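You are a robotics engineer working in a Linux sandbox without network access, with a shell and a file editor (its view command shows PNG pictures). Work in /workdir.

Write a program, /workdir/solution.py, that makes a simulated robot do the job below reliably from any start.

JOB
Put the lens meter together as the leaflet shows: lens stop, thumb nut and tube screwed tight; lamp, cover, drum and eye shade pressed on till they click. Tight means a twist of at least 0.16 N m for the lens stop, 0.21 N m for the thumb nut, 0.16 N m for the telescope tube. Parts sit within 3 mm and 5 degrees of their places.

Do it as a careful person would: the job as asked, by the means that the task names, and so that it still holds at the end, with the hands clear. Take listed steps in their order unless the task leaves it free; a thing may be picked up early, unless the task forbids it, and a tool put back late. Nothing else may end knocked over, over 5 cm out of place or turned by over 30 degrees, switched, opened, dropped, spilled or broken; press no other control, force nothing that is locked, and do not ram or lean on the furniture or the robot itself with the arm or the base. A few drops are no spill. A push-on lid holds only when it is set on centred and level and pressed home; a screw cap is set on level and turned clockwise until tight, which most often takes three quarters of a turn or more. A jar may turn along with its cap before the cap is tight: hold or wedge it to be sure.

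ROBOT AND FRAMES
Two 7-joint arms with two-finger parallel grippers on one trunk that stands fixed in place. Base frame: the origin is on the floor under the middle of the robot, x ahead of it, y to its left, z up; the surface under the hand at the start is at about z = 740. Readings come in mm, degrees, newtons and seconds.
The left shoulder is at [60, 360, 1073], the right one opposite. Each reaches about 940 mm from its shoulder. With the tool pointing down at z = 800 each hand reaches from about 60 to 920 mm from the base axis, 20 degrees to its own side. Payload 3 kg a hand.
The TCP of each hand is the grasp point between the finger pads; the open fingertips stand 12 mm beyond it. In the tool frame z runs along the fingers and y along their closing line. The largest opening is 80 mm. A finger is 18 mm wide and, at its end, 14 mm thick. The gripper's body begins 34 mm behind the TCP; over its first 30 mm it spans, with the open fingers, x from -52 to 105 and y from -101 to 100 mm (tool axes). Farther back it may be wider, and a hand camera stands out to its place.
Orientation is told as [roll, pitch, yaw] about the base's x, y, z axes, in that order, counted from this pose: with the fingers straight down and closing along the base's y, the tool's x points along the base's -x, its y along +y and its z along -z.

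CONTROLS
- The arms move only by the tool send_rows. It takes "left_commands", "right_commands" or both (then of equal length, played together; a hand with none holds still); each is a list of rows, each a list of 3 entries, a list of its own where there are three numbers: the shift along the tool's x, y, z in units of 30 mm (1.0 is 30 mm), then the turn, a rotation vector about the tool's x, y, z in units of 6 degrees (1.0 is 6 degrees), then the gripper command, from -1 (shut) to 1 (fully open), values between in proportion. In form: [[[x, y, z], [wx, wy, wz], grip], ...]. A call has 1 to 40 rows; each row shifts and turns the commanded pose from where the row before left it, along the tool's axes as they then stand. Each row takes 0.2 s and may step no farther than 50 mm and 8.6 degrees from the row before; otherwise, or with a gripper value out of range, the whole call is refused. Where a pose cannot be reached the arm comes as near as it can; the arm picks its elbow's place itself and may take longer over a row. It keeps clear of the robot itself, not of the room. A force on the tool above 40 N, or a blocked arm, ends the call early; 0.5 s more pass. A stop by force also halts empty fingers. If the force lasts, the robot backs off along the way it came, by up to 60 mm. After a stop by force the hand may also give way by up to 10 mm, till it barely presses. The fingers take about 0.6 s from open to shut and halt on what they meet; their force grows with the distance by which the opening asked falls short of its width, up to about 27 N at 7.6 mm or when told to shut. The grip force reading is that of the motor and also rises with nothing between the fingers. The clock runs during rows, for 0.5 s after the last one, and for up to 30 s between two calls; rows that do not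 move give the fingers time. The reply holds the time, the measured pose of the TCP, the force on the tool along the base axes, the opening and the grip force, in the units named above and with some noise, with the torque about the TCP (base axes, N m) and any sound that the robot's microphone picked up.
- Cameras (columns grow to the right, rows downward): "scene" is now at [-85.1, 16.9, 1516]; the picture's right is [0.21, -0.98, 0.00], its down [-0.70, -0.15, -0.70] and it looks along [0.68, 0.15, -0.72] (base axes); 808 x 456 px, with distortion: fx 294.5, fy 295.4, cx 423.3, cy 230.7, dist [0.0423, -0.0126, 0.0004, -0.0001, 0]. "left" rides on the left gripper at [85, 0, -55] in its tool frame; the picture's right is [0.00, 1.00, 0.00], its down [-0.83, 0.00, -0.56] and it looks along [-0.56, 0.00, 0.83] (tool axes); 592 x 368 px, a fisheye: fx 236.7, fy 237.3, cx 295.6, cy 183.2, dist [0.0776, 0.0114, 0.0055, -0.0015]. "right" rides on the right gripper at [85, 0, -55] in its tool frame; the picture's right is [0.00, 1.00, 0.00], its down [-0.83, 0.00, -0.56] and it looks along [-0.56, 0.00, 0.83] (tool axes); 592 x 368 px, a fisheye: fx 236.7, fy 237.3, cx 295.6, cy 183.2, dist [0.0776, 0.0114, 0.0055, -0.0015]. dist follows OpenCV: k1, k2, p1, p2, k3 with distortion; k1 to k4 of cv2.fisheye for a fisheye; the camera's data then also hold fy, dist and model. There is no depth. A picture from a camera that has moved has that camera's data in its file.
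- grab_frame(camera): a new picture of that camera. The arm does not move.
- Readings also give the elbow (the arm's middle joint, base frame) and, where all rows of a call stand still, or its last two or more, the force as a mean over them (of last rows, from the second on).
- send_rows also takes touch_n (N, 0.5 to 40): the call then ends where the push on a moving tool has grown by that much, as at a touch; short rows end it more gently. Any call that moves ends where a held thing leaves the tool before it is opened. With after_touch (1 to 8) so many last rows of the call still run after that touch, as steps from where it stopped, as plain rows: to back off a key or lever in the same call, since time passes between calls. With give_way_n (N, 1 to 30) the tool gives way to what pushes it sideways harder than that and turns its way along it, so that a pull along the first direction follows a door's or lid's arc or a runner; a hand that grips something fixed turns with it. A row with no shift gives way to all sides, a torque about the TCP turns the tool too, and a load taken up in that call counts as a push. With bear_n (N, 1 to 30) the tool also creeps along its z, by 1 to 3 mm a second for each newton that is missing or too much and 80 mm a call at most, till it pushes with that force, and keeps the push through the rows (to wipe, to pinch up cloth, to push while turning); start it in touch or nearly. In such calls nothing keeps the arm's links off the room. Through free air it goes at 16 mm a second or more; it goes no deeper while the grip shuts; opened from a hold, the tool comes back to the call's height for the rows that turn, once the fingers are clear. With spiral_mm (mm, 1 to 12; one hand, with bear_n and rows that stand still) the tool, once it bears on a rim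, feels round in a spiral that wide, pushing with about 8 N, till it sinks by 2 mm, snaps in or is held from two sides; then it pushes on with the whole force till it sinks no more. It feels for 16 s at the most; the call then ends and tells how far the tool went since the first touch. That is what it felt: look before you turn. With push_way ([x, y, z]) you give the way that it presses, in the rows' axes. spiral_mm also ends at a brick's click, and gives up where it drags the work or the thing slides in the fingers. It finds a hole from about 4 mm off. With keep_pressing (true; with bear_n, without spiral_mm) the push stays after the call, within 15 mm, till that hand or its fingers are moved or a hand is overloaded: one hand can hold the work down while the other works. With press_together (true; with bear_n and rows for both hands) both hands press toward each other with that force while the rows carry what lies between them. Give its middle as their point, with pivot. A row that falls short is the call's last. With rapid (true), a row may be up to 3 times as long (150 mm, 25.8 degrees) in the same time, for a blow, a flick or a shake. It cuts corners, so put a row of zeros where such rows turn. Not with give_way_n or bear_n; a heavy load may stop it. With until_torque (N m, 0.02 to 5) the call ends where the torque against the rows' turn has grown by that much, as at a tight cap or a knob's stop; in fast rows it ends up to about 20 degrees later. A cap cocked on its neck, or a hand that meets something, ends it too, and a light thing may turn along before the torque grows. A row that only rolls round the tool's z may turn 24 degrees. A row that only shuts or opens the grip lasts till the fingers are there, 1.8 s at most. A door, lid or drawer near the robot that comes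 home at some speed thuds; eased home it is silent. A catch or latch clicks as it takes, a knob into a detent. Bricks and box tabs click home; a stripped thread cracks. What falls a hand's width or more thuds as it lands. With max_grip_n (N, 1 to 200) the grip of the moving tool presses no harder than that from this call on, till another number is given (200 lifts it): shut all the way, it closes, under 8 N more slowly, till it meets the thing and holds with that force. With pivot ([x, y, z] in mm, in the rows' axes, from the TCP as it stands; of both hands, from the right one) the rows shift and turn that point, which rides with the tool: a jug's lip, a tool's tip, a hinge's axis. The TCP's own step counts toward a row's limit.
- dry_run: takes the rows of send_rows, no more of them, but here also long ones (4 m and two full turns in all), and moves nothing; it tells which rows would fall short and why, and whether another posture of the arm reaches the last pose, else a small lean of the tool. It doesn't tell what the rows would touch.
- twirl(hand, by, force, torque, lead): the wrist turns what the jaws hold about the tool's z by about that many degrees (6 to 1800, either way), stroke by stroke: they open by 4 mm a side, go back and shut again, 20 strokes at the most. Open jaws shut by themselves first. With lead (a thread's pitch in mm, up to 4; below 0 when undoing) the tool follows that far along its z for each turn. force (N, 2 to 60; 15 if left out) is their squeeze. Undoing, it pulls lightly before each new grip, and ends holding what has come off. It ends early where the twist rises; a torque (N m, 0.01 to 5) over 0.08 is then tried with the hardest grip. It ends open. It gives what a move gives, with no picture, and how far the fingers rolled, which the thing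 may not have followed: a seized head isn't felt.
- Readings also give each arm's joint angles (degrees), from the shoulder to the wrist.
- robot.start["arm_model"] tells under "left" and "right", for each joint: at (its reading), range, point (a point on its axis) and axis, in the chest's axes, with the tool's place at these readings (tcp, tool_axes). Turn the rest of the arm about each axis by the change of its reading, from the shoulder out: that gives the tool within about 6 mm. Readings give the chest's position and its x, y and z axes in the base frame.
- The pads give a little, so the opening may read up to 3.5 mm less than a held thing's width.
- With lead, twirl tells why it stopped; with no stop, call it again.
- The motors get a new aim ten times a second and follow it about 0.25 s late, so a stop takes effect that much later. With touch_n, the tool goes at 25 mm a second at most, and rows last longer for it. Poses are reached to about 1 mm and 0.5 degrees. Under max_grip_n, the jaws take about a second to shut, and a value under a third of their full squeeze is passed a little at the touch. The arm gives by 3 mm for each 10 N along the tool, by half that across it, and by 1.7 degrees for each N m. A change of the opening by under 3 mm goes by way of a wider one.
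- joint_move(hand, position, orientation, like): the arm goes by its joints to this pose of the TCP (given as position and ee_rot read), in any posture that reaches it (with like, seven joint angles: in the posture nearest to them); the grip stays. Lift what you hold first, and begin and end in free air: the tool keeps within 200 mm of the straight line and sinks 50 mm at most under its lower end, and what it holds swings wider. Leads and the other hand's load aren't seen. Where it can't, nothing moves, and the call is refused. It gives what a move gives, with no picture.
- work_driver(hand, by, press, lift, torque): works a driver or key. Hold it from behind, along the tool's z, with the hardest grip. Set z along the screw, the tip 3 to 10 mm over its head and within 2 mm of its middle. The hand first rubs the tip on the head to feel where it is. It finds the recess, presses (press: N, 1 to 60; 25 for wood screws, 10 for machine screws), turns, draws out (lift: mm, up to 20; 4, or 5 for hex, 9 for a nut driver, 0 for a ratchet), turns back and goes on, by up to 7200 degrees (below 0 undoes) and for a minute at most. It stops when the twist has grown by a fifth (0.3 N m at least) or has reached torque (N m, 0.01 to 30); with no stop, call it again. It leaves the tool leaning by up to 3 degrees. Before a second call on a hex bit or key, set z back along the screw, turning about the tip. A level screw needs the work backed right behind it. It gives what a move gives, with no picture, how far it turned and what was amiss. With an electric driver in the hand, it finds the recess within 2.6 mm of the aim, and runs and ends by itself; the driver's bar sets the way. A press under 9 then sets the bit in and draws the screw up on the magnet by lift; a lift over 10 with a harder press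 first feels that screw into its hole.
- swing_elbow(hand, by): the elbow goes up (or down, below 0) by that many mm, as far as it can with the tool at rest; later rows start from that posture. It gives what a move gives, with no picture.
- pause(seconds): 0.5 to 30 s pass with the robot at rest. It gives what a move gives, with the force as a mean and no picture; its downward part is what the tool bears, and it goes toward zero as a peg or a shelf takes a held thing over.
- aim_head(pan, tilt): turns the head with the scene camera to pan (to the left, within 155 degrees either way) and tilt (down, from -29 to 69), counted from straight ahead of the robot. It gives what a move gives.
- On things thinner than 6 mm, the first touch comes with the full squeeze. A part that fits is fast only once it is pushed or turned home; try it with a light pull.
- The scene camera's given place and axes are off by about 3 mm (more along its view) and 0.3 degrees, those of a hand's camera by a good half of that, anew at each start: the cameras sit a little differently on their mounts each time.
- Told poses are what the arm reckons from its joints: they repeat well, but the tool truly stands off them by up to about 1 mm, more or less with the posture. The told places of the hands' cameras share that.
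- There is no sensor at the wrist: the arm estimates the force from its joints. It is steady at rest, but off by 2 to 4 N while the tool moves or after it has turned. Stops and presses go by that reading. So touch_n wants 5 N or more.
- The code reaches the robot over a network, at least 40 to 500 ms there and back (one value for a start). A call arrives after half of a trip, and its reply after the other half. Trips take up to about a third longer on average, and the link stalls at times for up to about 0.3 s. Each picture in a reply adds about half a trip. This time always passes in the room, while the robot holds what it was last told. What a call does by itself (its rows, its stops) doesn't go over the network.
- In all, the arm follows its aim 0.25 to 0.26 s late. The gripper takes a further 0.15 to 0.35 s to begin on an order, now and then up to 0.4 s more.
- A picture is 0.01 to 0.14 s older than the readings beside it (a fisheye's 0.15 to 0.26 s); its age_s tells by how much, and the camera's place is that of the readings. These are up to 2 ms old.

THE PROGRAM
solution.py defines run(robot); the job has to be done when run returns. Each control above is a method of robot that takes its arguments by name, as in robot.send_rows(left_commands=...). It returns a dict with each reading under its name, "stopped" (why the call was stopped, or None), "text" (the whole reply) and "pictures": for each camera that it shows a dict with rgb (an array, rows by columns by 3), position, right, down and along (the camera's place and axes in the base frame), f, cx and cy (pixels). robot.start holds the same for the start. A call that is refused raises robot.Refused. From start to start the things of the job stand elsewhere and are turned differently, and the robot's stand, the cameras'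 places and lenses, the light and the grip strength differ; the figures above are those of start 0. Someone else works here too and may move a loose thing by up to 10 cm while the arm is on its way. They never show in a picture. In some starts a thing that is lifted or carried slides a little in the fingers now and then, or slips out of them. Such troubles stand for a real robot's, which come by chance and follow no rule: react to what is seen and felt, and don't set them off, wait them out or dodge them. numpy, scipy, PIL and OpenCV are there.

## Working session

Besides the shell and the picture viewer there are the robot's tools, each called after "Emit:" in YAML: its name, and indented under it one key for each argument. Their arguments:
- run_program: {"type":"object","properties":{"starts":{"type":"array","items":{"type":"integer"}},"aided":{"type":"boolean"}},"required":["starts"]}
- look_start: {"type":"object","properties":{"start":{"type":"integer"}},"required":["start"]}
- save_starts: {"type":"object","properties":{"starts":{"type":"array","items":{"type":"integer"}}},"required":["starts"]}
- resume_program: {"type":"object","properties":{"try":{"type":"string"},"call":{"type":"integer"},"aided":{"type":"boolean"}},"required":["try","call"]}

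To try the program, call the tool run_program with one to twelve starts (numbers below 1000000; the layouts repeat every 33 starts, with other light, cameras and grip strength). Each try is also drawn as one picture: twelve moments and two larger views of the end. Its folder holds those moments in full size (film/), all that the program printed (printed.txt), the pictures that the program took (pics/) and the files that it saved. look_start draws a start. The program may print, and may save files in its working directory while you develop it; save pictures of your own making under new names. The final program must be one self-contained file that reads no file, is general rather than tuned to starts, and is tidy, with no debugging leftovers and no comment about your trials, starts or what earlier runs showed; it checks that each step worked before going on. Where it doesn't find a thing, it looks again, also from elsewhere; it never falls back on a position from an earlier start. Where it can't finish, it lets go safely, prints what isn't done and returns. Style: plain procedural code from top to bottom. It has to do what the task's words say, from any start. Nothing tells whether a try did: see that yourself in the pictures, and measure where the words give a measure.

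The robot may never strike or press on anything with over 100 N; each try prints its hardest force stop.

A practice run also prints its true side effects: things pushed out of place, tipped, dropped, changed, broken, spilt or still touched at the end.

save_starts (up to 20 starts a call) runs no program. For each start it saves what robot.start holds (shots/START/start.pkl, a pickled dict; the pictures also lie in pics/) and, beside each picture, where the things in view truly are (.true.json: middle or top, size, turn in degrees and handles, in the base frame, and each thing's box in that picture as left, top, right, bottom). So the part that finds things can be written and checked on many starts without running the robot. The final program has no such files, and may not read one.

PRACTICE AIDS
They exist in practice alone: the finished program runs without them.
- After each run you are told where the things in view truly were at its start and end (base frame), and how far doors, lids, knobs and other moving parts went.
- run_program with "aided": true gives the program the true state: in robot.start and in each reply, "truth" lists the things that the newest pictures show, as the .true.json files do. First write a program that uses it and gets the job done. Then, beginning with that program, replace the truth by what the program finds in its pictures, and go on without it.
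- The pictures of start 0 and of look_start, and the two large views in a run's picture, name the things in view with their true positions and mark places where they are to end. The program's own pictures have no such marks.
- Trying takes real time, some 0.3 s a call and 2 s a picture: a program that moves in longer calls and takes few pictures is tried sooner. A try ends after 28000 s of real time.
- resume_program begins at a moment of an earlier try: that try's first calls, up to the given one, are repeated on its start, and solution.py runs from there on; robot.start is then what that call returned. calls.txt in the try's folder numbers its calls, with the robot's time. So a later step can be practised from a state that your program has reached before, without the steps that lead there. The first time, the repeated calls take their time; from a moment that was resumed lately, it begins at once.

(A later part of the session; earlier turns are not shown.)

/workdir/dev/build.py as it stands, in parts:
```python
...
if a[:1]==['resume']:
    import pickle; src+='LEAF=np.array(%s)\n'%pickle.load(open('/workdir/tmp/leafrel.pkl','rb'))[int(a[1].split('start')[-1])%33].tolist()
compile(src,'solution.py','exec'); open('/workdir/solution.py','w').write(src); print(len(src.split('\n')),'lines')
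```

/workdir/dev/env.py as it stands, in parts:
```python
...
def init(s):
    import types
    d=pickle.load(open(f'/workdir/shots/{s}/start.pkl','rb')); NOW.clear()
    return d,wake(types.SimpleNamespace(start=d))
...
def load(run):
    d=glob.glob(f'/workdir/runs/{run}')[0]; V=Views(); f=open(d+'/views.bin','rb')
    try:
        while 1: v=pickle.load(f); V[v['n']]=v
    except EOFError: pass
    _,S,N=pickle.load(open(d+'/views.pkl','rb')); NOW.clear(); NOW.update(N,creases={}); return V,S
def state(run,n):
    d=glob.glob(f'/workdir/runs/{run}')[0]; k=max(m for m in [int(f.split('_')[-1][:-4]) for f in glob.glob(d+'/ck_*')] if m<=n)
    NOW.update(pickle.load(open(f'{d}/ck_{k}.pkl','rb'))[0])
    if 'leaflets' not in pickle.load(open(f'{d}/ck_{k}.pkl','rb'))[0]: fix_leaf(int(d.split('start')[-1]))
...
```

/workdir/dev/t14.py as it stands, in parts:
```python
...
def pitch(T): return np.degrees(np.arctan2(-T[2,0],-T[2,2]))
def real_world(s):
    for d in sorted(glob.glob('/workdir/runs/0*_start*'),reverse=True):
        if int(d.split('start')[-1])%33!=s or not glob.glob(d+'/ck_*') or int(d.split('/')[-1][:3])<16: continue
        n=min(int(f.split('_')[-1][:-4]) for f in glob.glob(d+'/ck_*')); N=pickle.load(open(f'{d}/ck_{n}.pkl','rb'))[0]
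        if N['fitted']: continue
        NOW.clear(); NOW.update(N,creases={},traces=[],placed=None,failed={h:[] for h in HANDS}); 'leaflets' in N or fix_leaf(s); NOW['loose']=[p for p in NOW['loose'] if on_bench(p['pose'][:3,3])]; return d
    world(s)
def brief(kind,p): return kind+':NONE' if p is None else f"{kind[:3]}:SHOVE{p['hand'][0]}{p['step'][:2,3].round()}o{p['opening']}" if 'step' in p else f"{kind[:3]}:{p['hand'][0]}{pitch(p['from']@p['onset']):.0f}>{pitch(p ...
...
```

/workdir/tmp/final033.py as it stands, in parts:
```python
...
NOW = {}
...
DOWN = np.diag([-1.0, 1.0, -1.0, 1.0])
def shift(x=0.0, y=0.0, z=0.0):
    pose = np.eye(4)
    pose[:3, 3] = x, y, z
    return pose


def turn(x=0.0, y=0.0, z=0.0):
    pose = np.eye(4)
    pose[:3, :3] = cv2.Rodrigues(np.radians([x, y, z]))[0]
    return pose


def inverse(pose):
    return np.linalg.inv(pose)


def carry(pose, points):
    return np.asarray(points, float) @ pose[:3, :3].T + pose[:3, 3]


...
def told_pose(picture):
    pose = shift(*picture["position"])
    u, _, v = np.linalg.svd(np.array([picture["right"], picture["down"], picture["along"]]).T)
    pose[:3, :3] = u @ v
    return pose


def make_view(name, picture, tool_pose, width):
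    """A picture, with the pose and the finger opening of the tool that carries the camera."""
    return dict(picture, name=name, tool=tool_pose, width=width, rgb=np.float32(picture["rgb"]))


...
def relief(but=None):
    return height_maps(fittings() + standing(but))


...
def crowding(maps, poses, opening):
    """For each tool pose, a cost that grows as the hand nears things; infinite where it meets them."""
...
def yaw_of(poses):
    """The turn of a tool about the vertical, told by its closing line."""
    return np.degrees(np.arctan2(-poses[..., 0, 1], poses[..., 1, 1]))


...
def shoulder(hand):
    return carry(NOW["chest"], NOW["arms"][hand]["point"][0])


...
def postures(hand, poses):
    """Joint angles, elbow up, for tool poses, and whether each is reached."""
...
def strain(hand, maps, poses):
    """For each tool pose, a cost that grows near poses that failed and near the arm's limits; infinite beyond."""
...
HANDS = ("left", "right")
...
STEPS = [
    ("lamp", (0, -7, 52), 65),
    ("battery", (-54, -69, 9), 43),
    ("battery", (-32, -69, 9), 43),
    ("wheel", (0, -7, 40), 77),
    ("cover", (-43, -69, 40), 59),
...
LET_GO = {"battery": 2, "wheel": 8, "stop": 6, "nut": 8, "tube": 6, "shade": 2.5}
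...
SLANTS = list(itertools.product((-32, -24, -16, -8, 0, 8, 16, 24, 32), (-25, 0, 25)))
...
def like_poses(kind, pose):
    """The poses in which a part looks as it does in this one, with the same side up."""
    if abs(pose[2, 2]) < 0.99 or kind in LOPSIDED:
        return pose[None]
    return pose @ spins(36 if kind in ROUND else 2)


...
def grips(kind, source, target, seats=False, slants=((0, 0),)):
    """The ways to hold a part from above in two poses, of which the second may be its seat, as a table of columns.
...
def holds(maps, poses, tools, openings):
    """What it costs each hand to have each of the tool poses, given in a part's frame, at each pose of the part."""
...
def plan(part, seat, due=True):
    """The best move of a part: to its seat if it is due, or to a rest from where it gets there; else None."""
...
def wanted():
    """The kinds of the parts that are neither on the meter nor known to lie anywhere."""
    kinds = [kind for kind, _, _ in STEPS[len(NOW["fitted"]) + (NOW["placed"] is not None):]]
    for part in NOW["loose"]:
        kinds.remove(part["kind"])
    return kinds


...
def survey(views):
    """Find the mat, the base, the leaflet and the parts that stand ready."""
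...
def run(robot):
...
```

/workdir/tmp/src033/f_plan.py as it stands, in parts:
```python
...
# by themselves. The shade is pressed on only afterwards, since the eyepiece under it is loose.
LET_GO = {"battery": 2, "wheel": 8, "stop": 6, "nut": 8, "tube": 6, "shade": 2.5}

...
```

```bash
cd /workdir && cmp solution.py tmp/final033.py && cat > dev/_t.py <<'E'
from env import *
init(9); state('023_start42',57)
print(NOW['mat'][:3,3], NOW['arms']['left']['range'], shoulder('left'))
hand='left'; maps=relief()
# farthest TCP x at y=249 for several leans
for z in (747,755):
  for lean in (32,41,49,58,66,74,82):
    xs=np.arange(880,1000,2.)
    out=[]
    for yaw in (-7,173):
        P=np.array([shift(x,249,z)@turn(z=-7)@turn(y=-lean)@turn(z=yaw+7)@DOWN for x in xs])
        a,r=postures(hand,P); c=strain(hand,maps,P)
        out.append((xs[r].max() if r.any() else None, a[r][-1].round().tolist() if r.any() else None, xs[np.isfinite(c)].max() if np.isfinite(c).any() else None))
    print(z,lean,out)
E
cd dev && OMP_NUM_THREADS=1 python _t.py; cd ..; tail -12 src/d_room.py; python - <<'E'
import cv2
im=cv2.imread('/workdir/runs/033_start175/film/11_1191s.png'); print(im.shape)
f=cv2.imread('/workdir/runs/033_start175/film.png')
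h,w=im.shape[:2]
cv2.imwrite('/workdir/tmp/a.png',cv2.resize(im[int(h*.25):int(h*.62),int(w*.38):int(w*.68)],None,fx=4,fy=4,interpolation=cv2.INTER_CUBIC))
E
```

```text
[728.69  -9.84 740.  ] [[-164.0, 164.0], [-99.0, 99.0], [-164.0, 164.0], [6.0, 174.0], [-164.0, 164.0], [-33.0, 179.0], [-209.0, 119.0]] [  59.76  360.02 1073.  ]
747 32 [(np.float64(928.0), [7.0, 88.0, -0.0, 32.0, -0.0, 27.0, 0.0], np.float64(928.0)), (np.float64(928.0), [7.0, 89.0, -0.0, 31.0, -0.0, 28.0, -179.0], np.float64(926.0))]
747 41 [(np.float64(938.0), [7.0, 94.0, -0.0, 27.0, -0.0, 18.0, 0.0], np.float64(936.0)), (np.float64(938.0), [7.0, 94.0, -0.0, 27.0, -0.0, 18.0, -180.0], np.float64(936.0))]
747 49 [(np.float64(938.0), [7.0, 94.0, -0.0, 32.0, -0.0, 6.0, 1.0], np.float64(936.0)), (np.float64(938.0), [7.0, 94.0, -0.0, 31.0, -0.0, 6.0, -179.0], np.float64(936.0))]
747 58 [(np.float64(932.0), [8.0, 96.0, -1.0, 32.0, 1.0, -6.0, 0.0], None), (np.float64(932.0), [8.0, 97.0, -1.0, 31.0, 1.0, -6.0, -179.0], None)]
747 66 [(np.float64(918.0), [8.0, 97.0, -1.0, 36.0, 1.0, -19.0, 0.0], None), (np.float64(918.0), [8.0, 97.0, -1.0, 36.0, 2.0, -19.0, -180.0], None)]
747 74 [(np.float64(898.0), [8.0, 99.0, -2.0, 38.0, 2.0, -31.0, 0.0], None), (np.float64(898.0), [8.0, 99.0, -2.0, 38.0, 2.0, -31.0, -180.0], None)]
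747 82 [(None, None, None), (None, None, None)]
755 32 [(np.float64(932.0), [7.0, 91.0, -0.0, 27.0, -0.0, 31.0, 0.0], np.float64(930.0)), (np.float64(930.0), [7.0, 88.0, -0.0, 32.0, -0.0, 28.0, -180.0], np.float64(930.0))]
755 41 [(np.float64(940.0), [7.0, 92.0, -0.0, 29.0, -0.0, 18.0, 0.0], np.float64(938.0)), (np.float64(940.0), [7.0, 93.0, -0.0, 27.0, -0.0, 19.0, -180.0], np.float64(938.0))]
755 49 [(np.float64(942.0), [7.0, 95.0, -0.0, 27.0, -0.0, 9.0, 0.0], np.float64(940.0)), (np.float64(942.0), [7.0, 96.0, -0.0, 27.0, -0.0, 9.0, -179.0], np.float64(940.0))]
755 58 [(np.float64(936.0), [7.0, 97.0, -1.0, 30.0, 0.0, -5.0, 1.0], None), (np.float64(936.0), [8.0, 97.0, -1.0, 29.0, 1.0, -4.0, -179.0], None)]
755 66 [(np.float64(924.0), [8.0, 99.0, -1.0, 31.0, 2.0, -16.0, -0.0], None), (np.float64(924.0), [8.0, 99.0, -1.0, 31.0, 2.0, -16.0, -180.0], None)]
755 74 [(np.float64(902.0), [8.0, 98.0, -2.0, 39.0, 2.0, -30.0, 0.0], None), (np.float64(902.0), [8.0, 98.0, -2.0, 39.0, 2.0, -31.0, -180.0], None)]
755 82 [(None, None, None), (None, None, None)]
    for failed in NOW["failed"][hand]:
        off = abs(poses - failed)
        cost += 3 * ((off[:, :2, 3].max(1) < 30) & (off[:, :3, :3].max((1, 2)) < 0.35))
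    return np.where(reached & np.all(spare > [4, 4, 4, 1, 4, 4, 4], 1), cost, np.inf)


def trouble(hand, maps, poses, opening):
    cost = crowding(maps, poses, opening)
    free = np.isfinite(cost)
    if free.any():
        cost[free] += strain(hand, maps, poses[free])
    return cost
(400, 640, 3)
```

View /workdir/tmp/a.png

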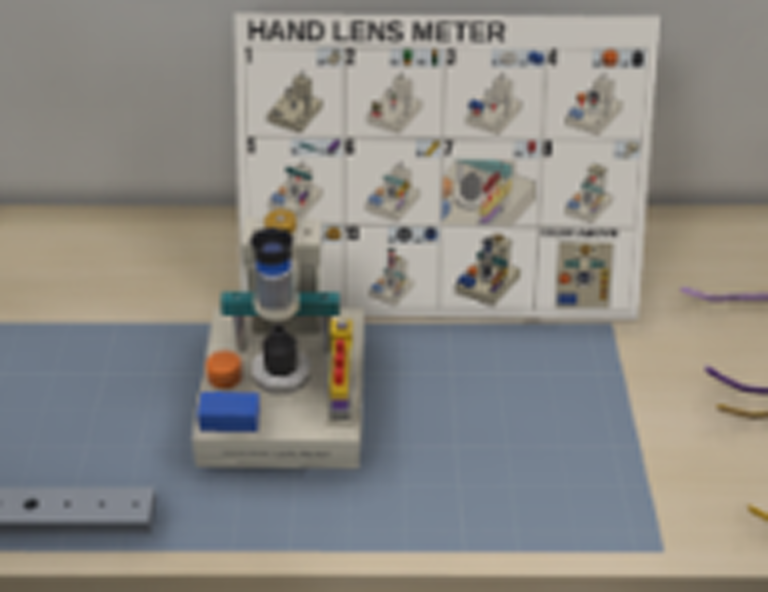

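```bash
cd /workdir && cat dev/pics.py; sed -n 55,85p runs/033_start174/calls.txt | cut -c1-200; ls runs/033_start174/pics | tr '\n' ' ' | sed 's/[0-9]*_[a-z]*.json //g' | cut -c1-900; echo; ls runs/033_start171/pics | tr '\n' ' ' | sed 's/[0-9]*_[a-z]*.json //g' | cut -c1-900
```

```text
"""pics.py RUN a b [scale cols] -> tmp/a.png: hand pictures (index a..b) of a final-build run"""
import sys,glob,cv2,numpy as np
fs=sorted(glob.glob(f'/workdir/runs/{sys.argv[1]}/pics/*.png'),key=lambda f:int(f.split('/')[-1].split('_')[0]))
a,b=int(sys.argv[2]),int(sys.argv[3]); z=float(sys.argv[4]) if len(sys.argv)>4 else 0.5; c=int(sys.argv[5]) if len(sys.argv)>5 else 6
ims=[]
for i in range(a,min(b,len(fs))):
    im=cv2.resize(cv2.imread(fs[i])[::-1,::-1].copy(),None,fx=z,fy=z,interpolation=cv2.INTER_AREA if z<1 else cv2.INTER_CUBIC)
    cv2.putText(im,f'{i} '+fs[i].split('/')[-1][:-4],(4,16),0,0.5,(0,255,255),1); ims.append(im)
while len(ims)%c: ims.append(0*ims[0])
cv2.imwrite(sys.argv[6] if len(sys.argv)>6 else '/workdir/tmp/a.png',np.vstack([np.hstack(ims[i:i+c]) for i in range(0,len(ims),c)]))
55 125.7 s send_rows
56 125.8 s grab_frame
57 127.3 s send_rows
58 131.5 s send_rows
59 132.4 s joint_move
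60 133.6 s send_rows
61 135.0 s send_rows
62 135.1 s grab_frame
63 136.3 s dry_run
64 137.1 s send_rows
65 140.3 s send_rows
66 140.4 s grab_frame
67 142.6 s send_rows
68 142.7 s grab_frame
69 144.0 s send_rows
70 145.4 s send_rows
71 146.6 s send_rows
72 146.8 s dry_run
73 149.4 s send_rows
74 151.0 s pause
75 152.4 s send_rows
76 152.6 s dry_run
77 153.4 s send_rows
78 156.2 s send_rows
79 156.3 s grab_frame
80 156.5 s dry_run
81 159.2 s send_rows
82 159.3 s grab_frame
83 159.5 s dry_run
84 165.5 s send_rows
85 166.0 s dry_run
000_left.png 000_right.png 000_scene.png 006_left.png 010_left.png 017_right.png 020_right.png 024_right.png 028_right.png 031_right.png 038_right.png 046_right.png 061_left.png 063_left.png 070_left.png 077_left.png 082_left.png 084_left.png 096_left.png 100_left.png 107_right.png 110_right.png 113_right.png 121_left.png 127_left.png 133_left.png 136_left.png 142_right.png 145_right.png 148_right.png 155_left.png 161_left.png 167_left.png 170_left.png 176_right.png 179_right.png 182_right.png 189_left.png 195_left.png 201_left.png 204_left.png 209_right.png 213_right.png 216_right.png 223_left.png 228_left.png 234_left.png 237_left.png 242_right.png 245_right.png 248_right.png 255_left.png 260_left.png 266_left.png 269_left.png 274_right.png 277_right.png 280_right.png 287_left.png 292_left.png 

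000_left.png 000_right.png 000_scene.png 006_left.png 013_right.png 016_right.png 020_right.png 024_right.png 029_right.png 031_right.png 039_right.png 046_right.png 052_right.png 054_right.png 062_right.png 069_right.png 074_right.png 076_right.png 092_right.png 094_right.png 110_right.png 112_right.png 137_right.png 140_right.png 143_right.png 151_left.png 157_right.png 160_right.png 163_right.png 166_right.png 170_right.png 173_right.png 176_right.png 180_right.png 182_right.png 188_right.png 195_right.png 199_right.png 201_right.png 209_right.png 215_right.png 222_left.png 224_left.png 241_right.png 243_right.png 249_right.png 255_right.png 260_right.png 262_right.png 268_right.png 274_right.png 279_right.png 281_right.png 287_right.png 296_right.png 404_right.png 409_right.png 411_right.png 418_right.png 424_right.png 428_right.png 430_right.png 444_right.png 446_right.png 452_right
```

```bash
cd /workdir && python dev/pics.py 033_start174 12 20 0.7 4 tmp/b.png; python dev/pics.py 033_start171 16 36 0.56 5 tmp/a.png; sed -n 44,56p runs/033_start174/calls.txt | tr '\n' ';'; echo; sed -n 55,135p runs/033_start171/calls.txt | sed 's/ s send_rows//; s/ s / /' | tr '\n' ';'
```

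```text
44 101.2 s dry_run;45 108.6 s send_rows;46 108.8 s dry_run;47 114.9 s send_rows;48 115.0 s grab_frame;49 117.0 s send_rows;50 117.1 s grab_frame;51 118.3 s send_rows;52 119.9 s send_rows;53 121.5 s send_rows;54 121.7 s dry_run;55 125.7 s send_rows;56 125.8 s grab_frame;
55 171.7 dry_run;56 173.6;57 177.4;58 177.9 grab_frame;59 180.6;60 181.1 grab_frame;61 182.8;62 184.6;63 186.7;64 187.2 dry_run;65 195.1;66 198.0;67 199.2 joint_move;68 201.4;69 203.2;70 233.6 dry_run;71 236.0;72 241.8;73 242.2 grab_frame;74 244.7;75 245.2 grab_frame;76 246.9;77 249.1;78 250.9;79 251.4 dry_run;80 258.4;81 261.0;82 262.2 joint_move;83 263.9;84 265.7;85 296.1 dry_run;86 298.3;87 302.8;88 303.3 grab_frame;89 305.8;90 306.3 grab_frame;91 308.1;92 310.4;93 312.2;94 312.8 dry_run;95 319.6;96 322.4;97 323.6 joint_move;98 325.5;99 327.3;100 357.8 dry_run;101 359.5;102 368.5;103 372.7;104 376.9;105 382.9;106 384.2;107 386.2;108 386.8 dry_run;109 395.8;110 401.8;111 402.2 grab_frame;112 402.9 dry_run;113 408.5;114 409.0 grab_frame;115 409.7 dry_run;116 415.5;117 416.0 grab_frame;118 448.2 pause;119 449.9;120 450.5 dry_run;121 457.1;122 457.6 dry_run;123 465.5;124 466.0 grab_frame;125 466.7 dry_run;126 474.5;127 475.0 dry_run;128 481.4;129 481.9 grab_frame;130 482.6 dry_run;131 486.0;132 486.5 grab_frame;133 487.3 dry_run;134 490.7;135 491.2 grab_frame;
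```

View /workdir/tmp/b.png

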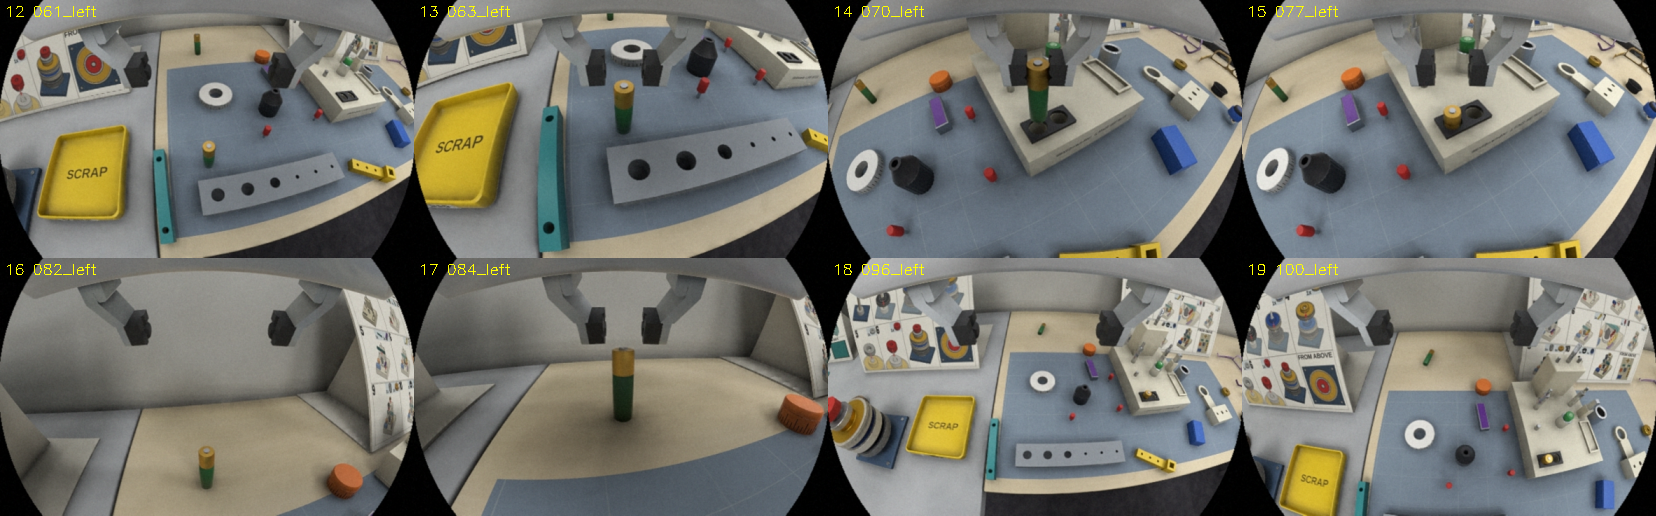

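View /workdir/tmp/a.png

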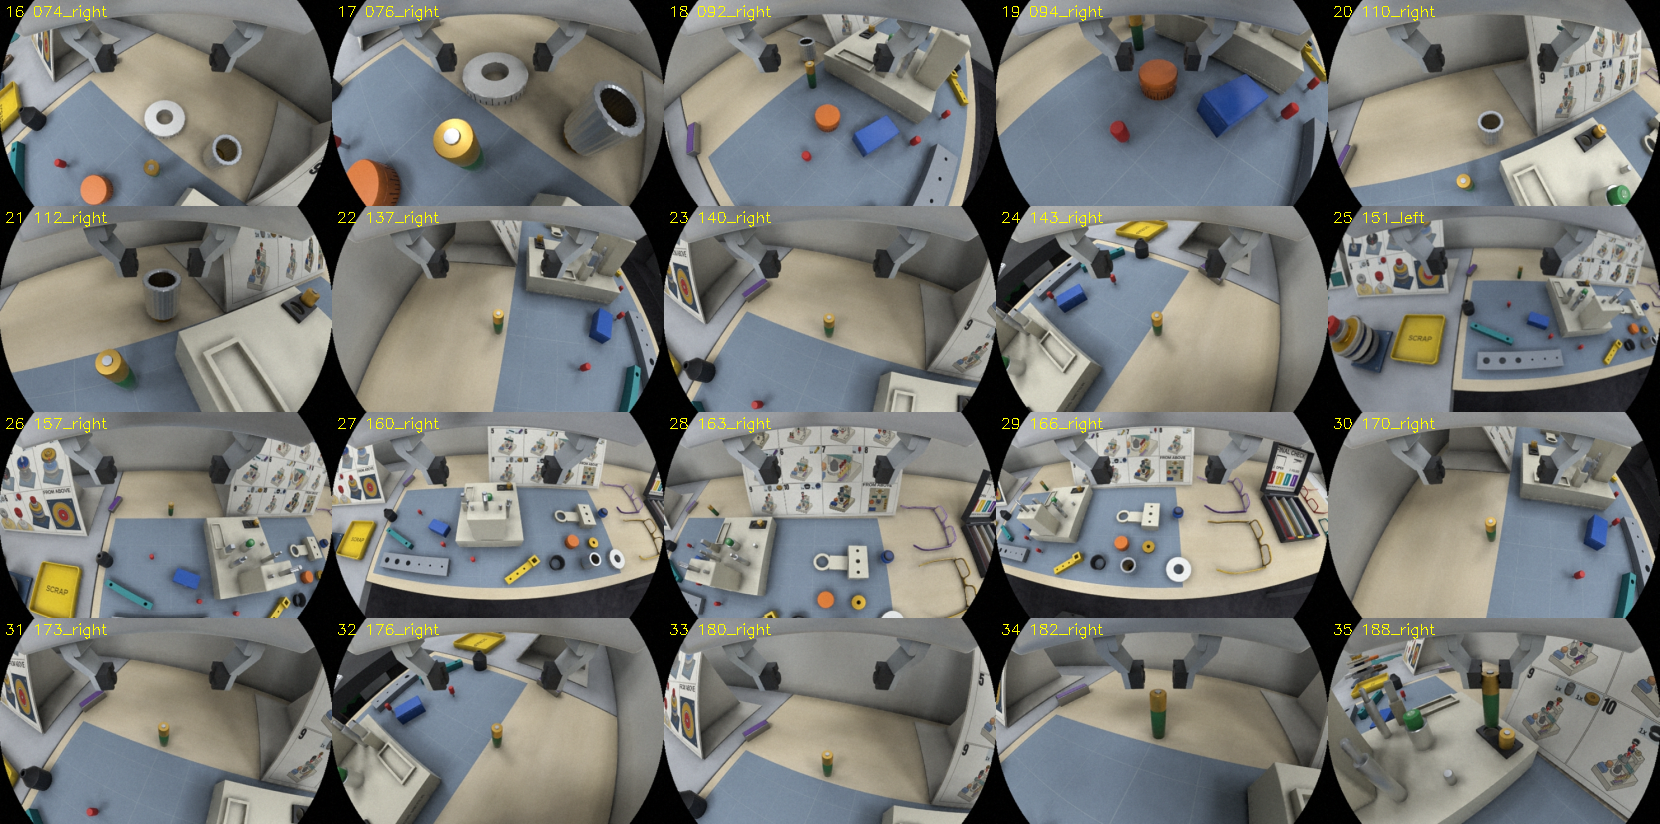

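```bash
cd /workdir; cat dev/t14.py | head -30; cat > dev/t16.py <<'E'
"""t16.py S..: seat cost per step with the leaflet 0/3/6/10 mm nearer"""
from t14 import *
for s in map(int,sys.argv[1:]):
    real_world(s); L=NOW['leaflets'][0].copy(); NOW['loose']=[]; out=[]
    for j,(kind,seat,e) in enumerate(STEPS):
        row=[]
        for d in (10,6,3,0):
            NOW['leaflets'][0]=L@shift(-d,0)
            T=like_poses(kind,NOW['base']@shift(*seat)@shift(z=LET_GO.get(kind,0)))[None]
            ch=grips(kind,T[0,0],T[0,0],True)
            c=(holds(relief(),T,ch['grip'],ch['width']+6)+ch['cost'][:,None,None]).min(); row.append(round(float(c),1))
            if c<7: break
        if len(row)>1: out.append(f'{kind}{j} {row[::-1]}')
        NOW['fitted'].append((kind,seat))
    print(s,'; '.join(out),flush=True)
E
cd dev; export OMP_NUM_THREADS=1; (python t16.py $(seq 0 2 32) > ../tmp/o1 2>&1 &  python t16.py $(seq 1 2 32) > ../tmp/o2 2>&1; wait); sort -n ../tmp/o1 ../tmp/o2
```

```text
"""t14.py S.. : plan all steps from the real survey of that layout"""
from env import *
def pitch(T): return np.degrees(np.arctan2(-T[2,0],-T[2,2]))
def real_world(s):
    for d in sorted(glob.glob('/workdir/runs/0*_start*'),reverse=True):
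        if int(d.split('start')[-1])%33!=s or not glob.glob(d+'/ck_*') or int(d.split('/')[-1][:3])<16: continue
        n=min(int(f.split('_')[-1][:-4]) for f in glob.glob(d+'/ck_*')); N=pickle.load(open(f'{d}/ck_{n}.pkl','rb'))[0]
        if N['fitted']: continue
        NOW.clear(); NOW.update(N,creases={},traces=[],placed=None,failed={h:[] for h in HANDS}); 'leaflets' in N or fix_leaf(s); NOW['loose']=[p for p in NOW['loose'] if on_bench(p['pose'][:3,3])]; return d
    world(s)
def brief(kind,p): return kind+':NONE' if p is None else f"{kind[:3]}:SHOVE{p['hand'][0]}{p['step'][:2,3].round()}o{p['opening']}" if 'step' in p else f"{kind[:3]}:{p['hand'][0]}{pitch(p['from']@p['onset']):.0f}>{pitch(p['to']@p['grip']):.0f}"+('' if p['seats'] else 'VIA')+('' if np.allclose(p['grip'],p['onset']) else str(turn_of(p['onset']@inverse(p['grip'])).round()))+f"({p['costs'][0]:.0f})"
if __name__=='__main__':
  for s in map(int,sys.argv[1:]):
    real_world(s); t=time.time(); o=[]; miss=wanted()
    for kind,seat,entry in STEPS:
        c=[p for p in NOW['loose'] if p['kind']==kind] or [dict(kind=kind,pose=shift(*free_spots(kind,relief(),[0],1)[0]))]
        p=plan(c[0],seat)
        if p is None or p['costs'][0]>9: o.append(brief(kind,p))
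        NOW['loose']=[q for q in NOW['loose'] if q is not c[0]]; NOW['fitted'].append((kind,seat))
    print(s,' '.join(o),round(time.time()-t),'s',miss or '',flush=True)
0 
1 
2 
3 
4 
5 
6 battery2 [7.0, 8.0, 11.0, 19.9]
7 
8 
9 table7 [7.7, 7.7, 7.7, 7.7]
10 
11 
12 
13 
14 
15 
16 
17 
18 
19 
20 
21 
22 
23 
24 
25 
26 
27 
28 
29 
30 
31 
32 
```

```bash
cd /workdir && cat runs/033_start171/pics/006_left.json | cut -c1-700; echo; cat > dev/re.py.txt <<'E'
E
rm dev/re.py.txt; cat > dev/t17.py <<'E'
"""t17.py RUN: replay survey from final-build pictures"""
from t14 import *
def pic(f):
    j=json.load(open(f[:-3]+'json')); name=f.split('_')[-1][:-4]; j['rgb']=cv2.imread(f)[...,::-1]
    if 'f' not in j: j['f']=j['fx']
    return make_view(name,j,told_pose(j)@inverse(NOW['mount'][name]),80)
def replay(run):
    global overview
    s=int(run.split('start')[-1])%33; init(s)
    fs=sorted(glob.glob(f'/workdir/runs/{run}/pics/*.png'),key=lambda f:int(f.split('/')[-1].split('_')[0]))
    V=[pic(f) for f in fs[:8]]
    import env; env.overview=lambda: V[3:8]; env.take_stock=lambda v: print('wanted',wanted()); env.note_part=env.checkpoint=note; env.DEV={'n':0}
    survey(V[:3]); return s,V,fs
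if __name__=='__main__':
    s,V,fs=replay(sys.argv[1])
    L=inverse(NOW['mat'])@NOW['leaflets'][0]; R=pickle.load(open('/workdir/tmp/leafrel.pkl','rb'))[s]
    print('leaf',L[:2,3],yaw_of(L),'ref',R[:2,3],yaw_of(R),'base',NOW['base'][:3,3],yaw_of(NOW['base']),'mat',NOW['mat'][:2,3])
    for p in NOW['loose']: print(p['kind'],p['pose'][:2,3].round(),end='; ')
    pickle.dump({k:v for k,v in NOW.items() if k!='robot'},open('/workdir/tmp/replay.pkl','wb'))
E
cd dev && OMP_NUM_THREADS=1 python t17.py 033_start171
```

```text
{"position": [405.1, -89.0, 1044.7], "right": [-0.0009, 1.0, 0.0002], "down": [0.8267, 0.0007, 0.5626], "along": [0.5626, 0.0007, -0.8267], "f": 236.7, "cx": 295.6, "cy": 183.2, "fy": 237.3, "dist": [0.0776, 0.0114, 0.0055, -0.0015], "model": "fisheye", "age_s": 0.224}

leaf [ 159.69 -186.3 ] 1.5576993694285073 ref [ 160.1  -187.38] 1.3714370128908577 base [ 615.01 -342.48  740.  ] 91.21631536695364 mat [ 578.06 -359.86]
drum [ 634. -189.]; nut [ 519. -622.]; bridge [ 604. -625.]; arm [ 482. -445.]; cover [ 568. -207.]; table [534. -85.]; shade [ 475. -502.]; stop [605. -21.]; pad [776. -11.]; pin [ 617. -132.]; pin [ 521. -230.]; pin [ 486. -308.]; wheel [ 758. -187.]; battery [ 698. -224.]; tube [ 755. -271.]; battery [601. -78.]; eyepiece [ 613. -697.]; lamp [708. -49.]; 
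```

```bash
cd /workdir && cat > dev/_t.py <<'E'
from t14 import *
init(6); NOW.update(pickle.load(open('/workdir/tmp/replay.pkl','rb'))); NOW['hand']='right'
NOW['fitted']=[(k,s) for k,s,_ in STEPS[:2]]
NOW['loose']=[p for p in NOW['loose'] if p['kind']!='lamp' and not (p['kind']=='battery' and p['pose'][0,3]<650)]
part=[p for p in NOW['loose'] if p['kind']=='battery'][0]; kind,seat,_=STEPS[2]; B=NOW['base'].copy()
for dx in (0,1):
    NOW['base']=shift(dx)@B
    T=like_poses(kind,NOW['base']@shift(*seat)@shift(z=LET_GO.get(kind,0)))[None]
    ch=grips(kind,T[0,0],T[0,0],True)
    c=(holds(relief(),T,ch['grip'],ch['width']+6)+ch['cost'][:,None,None])
    print(dx,[(HANDS[h][0],round(pitch(T[0,y]@ch['grip'][g])),round(yaw_of(T[0,y]@ch['grip'][g])),round(c[h,g,0,y],1)) for h,g,_,y in zip(*np.nonzero(np.isfinite(c)))])
    t=time.time(); print(brief(kind,plan(part,seat)),time.time()-t)
E
cd dev && OMP_NUM_THREADS=1 python _t.py | sed 's/np.float64//g'
```

```text
0 [('r', -16, -129, (7.3)), ('r', -16, -119, (16.0)), ('r', 16, 51, (7.0)), ('r', 16, 61, (16.0)), ('r', -16, -129, (7.3)), ('r', -16, -119, (16.0)), ('r', 16, 51, (7.0)), ('r', 16, 61, (16.0))]
bat:r16>16(7) 0.863807201385498
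1 [('r', -16, -129, (7.3)), ('r', 16, 51, (7.0)), ('r', -16, -129, (7.3)), ('r', 16, 51, (7.0))]
bat:r16>16(7) 0.887087345123291
```

```bash
cd /workdir && sed -i 's/LET_GO = {"battery": 2,/LET_GO = {"battery": 15,/' src/f_plan.py && cat > dev/t16.py <<'E'
"""t16.py S..: number of feasible yaws at each seat"""
from t14 import *
for s in map(int,sys.argv[1:]):
    real_world(s); NOW['leaflets'][0]=NOW['leaflets'][0]@shift(-4,0); NOW['loose']=[]; out=[]; B=NOW['base'].copy(); rng=np.random.default_rng(0)
    for j,(kind,seat,e) in enumerate(STEPS):
        row=[]
        for d in range(5):
            NOW['base']=B@shift(*rng.uniform(-2,2,2))@turn(z=rng.uniform(-3,3))
            T=like_poses(kind,NOW['base']@shift(*seat)@shift(z=LET_GO.get(kind,0)))[None]
            ch=grips(kind,T[0,0],T[0,0],True)
            c=(holds(relief(),T,ch['grip'],ch['width']+6)+ch['cost'][:,None,None]); row.append((int((c<14).sum()),round(float(c.min()),1)))
            if row[-1][0]>60: break
        if min(row)[0]<14 or max(r[1] for r in row)>7: out.append(f'{kind}{j} {min(row)}')
        NOW['fitted'].append((kind,seat))
    print(s,'; '.join(out),flush=True)
E
cd dev; export OMP_NUM_THREADS=1; (python t16.py $(seq 0 2 32) > ../tmp/o1 2>&1 &  python t16.py $(seq 1 2 32) > ../tmp/o2 2>&1; wait); sort -n ../tmp/o1 ../tmp/o2 | tr '\n' '|'
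```

```text
0 table7 (8, 6.4)|1 |2 table7 (8, 6.6)|3 table7 (12, 6.3)|4 table7 (10, 6.2)|5 table7 (10, 6.6)|6 wheel3 (12, 3.7); cover4 (6, 1.0); table7 (12, 6.4)|7 table7 (12, 6.2)|8 |9 table7 (4, 7.3)|10 table7 (12, 6.4)|11 table7 (8, 6.7)|12 table7 (8, 6.4)|13 table7 (10, 6.4)|14 |15 table7 (10, 6.2)|16 table7 (10, 6.2)|17 table7 (12, 6.5)|18 |19 table7 (12, 6.2)|20 |21 table7 (10, 6.2)|22 table7 (8, 6.8)|23 table7 (12, 6.1)|24 table7 (10, 6.2)|25 table7 (12, 6.3)|26 table7 (10, 6.2)|27 |28 table7 (12, 6.1)|29 table7 (12, 6.2)|30 |31 |32 table7 (12, 6.2)|
```

```bash
cd /workdir; cat > dev/t18.py <<'E'
"""t18.py S..: plans under measurement noise"""
from t14 import *
for s in map(int,sys.argv[1:]):
    hard=None; res=[]
    for seed in range(4):
        real_world(s); rng=np.random.default_rng(seed); o=[]; h=set()
        NOW['leaflets'][0]=NOW['leaflets'][0]@shift(-3,rng.uniform(-3,3))
        NOW['base']=NOW['base']@shift(*rng.uniform(-1.5,1.5,2))@turn(z=rng.uniform(-1.5,0.5))
        for p in NOW['loose']: p['pose']=shift(*rng.uniform(-1,1,2))@p['pose']
        for j,(kind,seat,entry) in enumerate(STEPS):
            c=[p for p in NOW['loose'] if p['kind']==kind]
            if c and (hard is None or j in hard):
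                p=plan(c[0],seat)
                if p is None or p['costs'][0]>9: h.add(j)
                if p is None or p['costs'][0]>22: o.append(brief(kind,p))
            NOW['loose']=[q for q in NOW['loose'] if not c or q is not c[0]]; NOW['fitted'].append((kind,seat))
        hard=h if hard is None else hard; res.append(' '.join(o))
    print(s,' / '.join(res) if any(res) else '',flush=True)
E
cd dev; export OMP_NUM_THREADS=1; (timeout 560 python t18.py $(seq 0 2 32) > ../tmp/o1 2>&1 &  timeout 560 python t18.py $(seq 1 2 32) > ../tmp/o2 2>&1; wait); sort -n ../tmp/o1 ../tmp/o2 | tr '\n' '|'
```

```text
0 |1 |2 |3 |4 |5 |6 |7 |8 |9 |10 |11 pin:l24>24VIA[24.  0.  0.](32) / pin:NONE / pin:l24>24VIA[24.  5. 25.](26) / pin:l24>24VIA[24.  5. 25.](26)|12 |13 |14 |15 |16 |17 |18 |19 |20 |21 battery:NONE / battery:NONE /  / |22 |23 |24 |26 |28 |30  / tab:l-0>-0VIA[24. -0.  0.](22) /  / |32 |
```

```bash
cd /workdir/dev; export OMP_NUM_THREADS=1; (timeout 500 python t18.py 25 27 29 31 > ../tmp/o1 2>&1 &) ; cat top.py | head -20; grep -h "^battery" ../runs/02[469]_start{87,120,153}/log.txt 2>/dev/null; grep -h "^pin" ../runs/02[469]_start{77,110,143}/log.txt 2>/dev/null; cat > _t.py <<'E'
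from t14 import *
real_world(21); kind,seat,_=STEPS[2]
part=max([p for p in NOW['loose'] if p['kind']==kind],key=lambda p:p['pose'][0,3]); P=part['pose'].copy(); L=NOW['leaflets'][0].copy()
print(P[:3,3],carry(inverse(L),P[:3,3]),carry(inverse(NOW['base']),P[:3,3]))
for dl in ((0,0),(-3,0),(0,3),(0,-3)):
  for dx in (0,1,2):
    NOW['leaflets'][0]=L@shift(*dl); part['pose']=shift(dx)@P
    here=like_poses(kind,part['pose'])[None]; ch=grips(kind,here[0,0],here[0,0]); maps=relief(but=part)
    c=holds(maps,here,ch['onset'],ch['opening'])+ch['cost'][:,None,None]
    print(dl,dx,sorted({(round(float(c[h,g,0,y]),1),HANDS[h][0],round(pitch(here[0,y]@ch['grip'][g])),round(yaw_of(here[0,y]@ch['grip'][g])),round(ch['grip'][g][2,3])) for h,g,_,y in zip(*np.nonzero(np.isfinite(c)))})[:6],flush=True)
E
python _t.py; sleep 100; cat ../tmp/o1
```

```text
from t14 import *
def upto(s,kind,n=0):
    real_world(s)
    for k,seat,entry in STEPS:
        c=[p for p in NOW['loose'] if p['kind']==k]
        if k==kind:
            if len(c)>1:
                c.sort(key=lambda p:cost_of(plan(p,seat) or NO_MOVE))
            else: return c[0],seat
        NOW['loose']=[q for q in NOW['loose'] if q is not c[0]]; NOW['fitted'].append((k,seat))
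def topview(part,tools=[],tag='',R=170,z=1.6,ghosts=[]):
    H=relief()[0]; c=carry(part['pose'],middle(part['kind'])); i,j=cells(c)
    sub=H[i-R:i+R,j-R:j+R]; im=cv2.applyColorMap(np.uint8(np.sqrt(np.clip((sub-738)/170,0,1))*255),cv2.COLORMAP_TURBO); im[sub<700]=0
    im=cv2.resize(im,None,fx=z,fy=z,interpolation=cv2.INTER_NEAREST)
    def poly(pts,col):
        q=np.int32((pts[:,1::-1]-c[1::-1]+R)*z); cv2.polylines(im,[cv2.convexHull(q)],True,col,1)
    poly(carry(part['pose'],corners(part['kind'])),(255,0,255))
    for g in ghosts: poly(carry(g,corners(part['kind'])),(0,255,255))
    for T,o in tools:
        for sol in HAND[:1]+HAND[4:5]: poly(carry(T,skin([sol],20)),(255,255,255))
battery #85 t=204.1 right pitch 0->-0 yaw 50->10 w14 cost 0.1  
battery #106 t=267.8 right pitch 24->24 yaw -61->40 w14 cost 20.9 SLANT [16.  0.  0.] VIA [557.39 108.8 ]
battery #124 t=325.6 right pitch -0->-0 yaw 40->70 w14 cost 0.9  
battery #51 t=145.9 left pitch 0->-0 yaw -30->-40 w14 cost 0.1  
battery #70 t=207.3 right pitch 24->24 yaw -62->40 w14 cost 19.4 SLANT [16.  0.  0.] VIA [555.74 109.03]
battery #90 t=284.1 right pitch 8->8 yaw 40->80 w14 cost 2.1  
battery #47 t=122.3 right pitch 0->-0 yaw 50->30 w14 cost 0.0  
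battery #66 t=178.5 right pitch 24->24 yaw -62->40 w14 cost 22.7 SLANT [16.  0.  0.] VIA [556.63 109.07]
battery #86 t=242.9 right pitch 8->8 yaw 40->80 w14 cost 2.1  
pin #354 t=614.2 left pitch 0->-0 yaw 30->-9 w10 cost 0.6  
pin #373 t=667.1 right pitch 0->-0 yaw 40->1 w10 cost 0.7  
pin #430 t=832.1 left pitch -58->-58 yaw 125->10 w10 cost 28.4 SLANT [-0.  0. 25.] VIA [471.94 462.99]
pin #447 t=889.0 left pitch -0->-0 yaw 10->1 w10 cost 0.8  
pin #421 t=782.5 left pitch 0->-0 yaw 30->-9 w10 cost 0.6  
pin #440 t=810.0 right pitch 0->-0 yaw 40->1 w10 cost 0.7  
pin #462 t=849.8 left pitch -58->-58 yaw 120->-130 w10 cost 20.9  VIA [379.93 -75.11]
pin #482 t=902.5 right pitch -0->-0 yaw 40->11 w10 cost 1.0  
pin #341 t=620.1 right pitch 0->-0 yaw 40->1 w10 cost 0.4  
pin #360 t=673.8 left pitch 0->-0 yaw 30->1 w10 cost 1.1  
pin #381 t=737.4 left pitch 24->24 yaw -94->-40 w10 cost 32.0 SLANT [24.  0.  0.] VIA [382.73 -75.16]
pin #402 t=808.7 right pitch -0->-0 yaw 40->1 w10 cost 0.6  
[860.28 -72.29 740.  ] [103.71 259.33  -0.  ] [-74.87 221.     0.  ]
(0, 0) 0 []
(0, 0) 1 []
(0, 0) 2 []
(-3, 0) 0 []
(-3, 0) 1 []
(-3, 0) 2 []
(0, 3) 0 []
(0, 3) 1 []
(0, 3) 2 []
(0, -3) 0 []
(0, -3) 1 []
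(0, -3) 2 []
```

```bash
cd /workdir/dev; export OMP_NUM_THREADS=1; cat ../tmp/o1; cat > _t.py <<'E'
from t14 import *
real_world(21); kind,seat,_=STEPS[2]
part=max([p for p in NOW['loose'] if p['kind']==kind],key=lambda p:p['pose'][0,3]); P=part['pose'].copy(); L=NOW['leaflets'][0].copy()
here=like_poses(kind,part['pose'])[None]; ch=grips(kind,here[0,0],here[0,0],False,SLANTS); print(len(ch['cost']))
for dl in ((0,0),(-3,0),(0,3),(-3,3),(3,-3)):
    NOW['leaflets'][0]=L@shift(*dl);  maps=relief(but=part)
    c=holds(maps,here,ch['onset'],ch['opening'])+ch['cost'][:,None,None]
    o=[]
    for h,g,_,y in zip(*np.nonzero(np.isfinite(c))):
        T=here[0,y]@ch['onset'][g]; q=postures(HANDS[h],T[None])[0][0]
        o.append((round(float(c[h,g,0,y]),1),HANDS[h][0],round(pitch(T)),round(yaw_of(T)),round(np.degrees(np.arcsin(T[2,1]))),round(ch['grip'][g][2,3]),'crowd',round(float(crowding(maps,T[None],ch['opening'][g])[0]),1),'q4',round(q[3])))
    print(dl,len(o),sorted(set(o))[:5],flush=True)
E
python _t.py; cat ../tmp/o1
```

```text
25 pin:NONE / pin:r0>-0VIA[32. -0. -0.](26) / pin:NONE / pin:r0>-0VIA[32. -0. -0.](26)
3678
(0, 0) 8 [(17.6, 'r', 24, -62, 16, 49, 'crowd', 4.6, 'q4', 35), (17.9, 'r', 32, -57, 16, 49, 'crowd', 4.6, 'q4', 40), (22.3, 'r', 24, -62, 16, 42, 'crowd', 12.6, 'q4', 33)]
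(-3, 0) 2 [(25.6, 'r', 24, -62, 16, 49, 'crowd', 12.6, 'q4', 35)]
(0, 3) 0 []
(-3, 3) 0 []
(3, -3) 18 [(11.3, 'r', 24, -62, 16, 42, 'crowd', 1.6, 'q4', 33), (14.2, 'r', 32, -57, 16, 42, 'crowd', 4.6, 'q4', 38), (14.6, 'r', 24, -62, 16, 49, 'crowd', 1.6, 'q4', 35), (14.9, 'r', 32, -57, 16, 49, 'crowd', 1.6, 'q4', 40), (17.3, 'r', -58, 138, -8, 49, 'crowd', 4.6, 'q4', 41)]
25 pin:NONE / pin:r0>-0VIA[32. -0. -0.](26) / pin:NONE / pin:r0>-0VIA[32. -0. -0.](26)
27 
```

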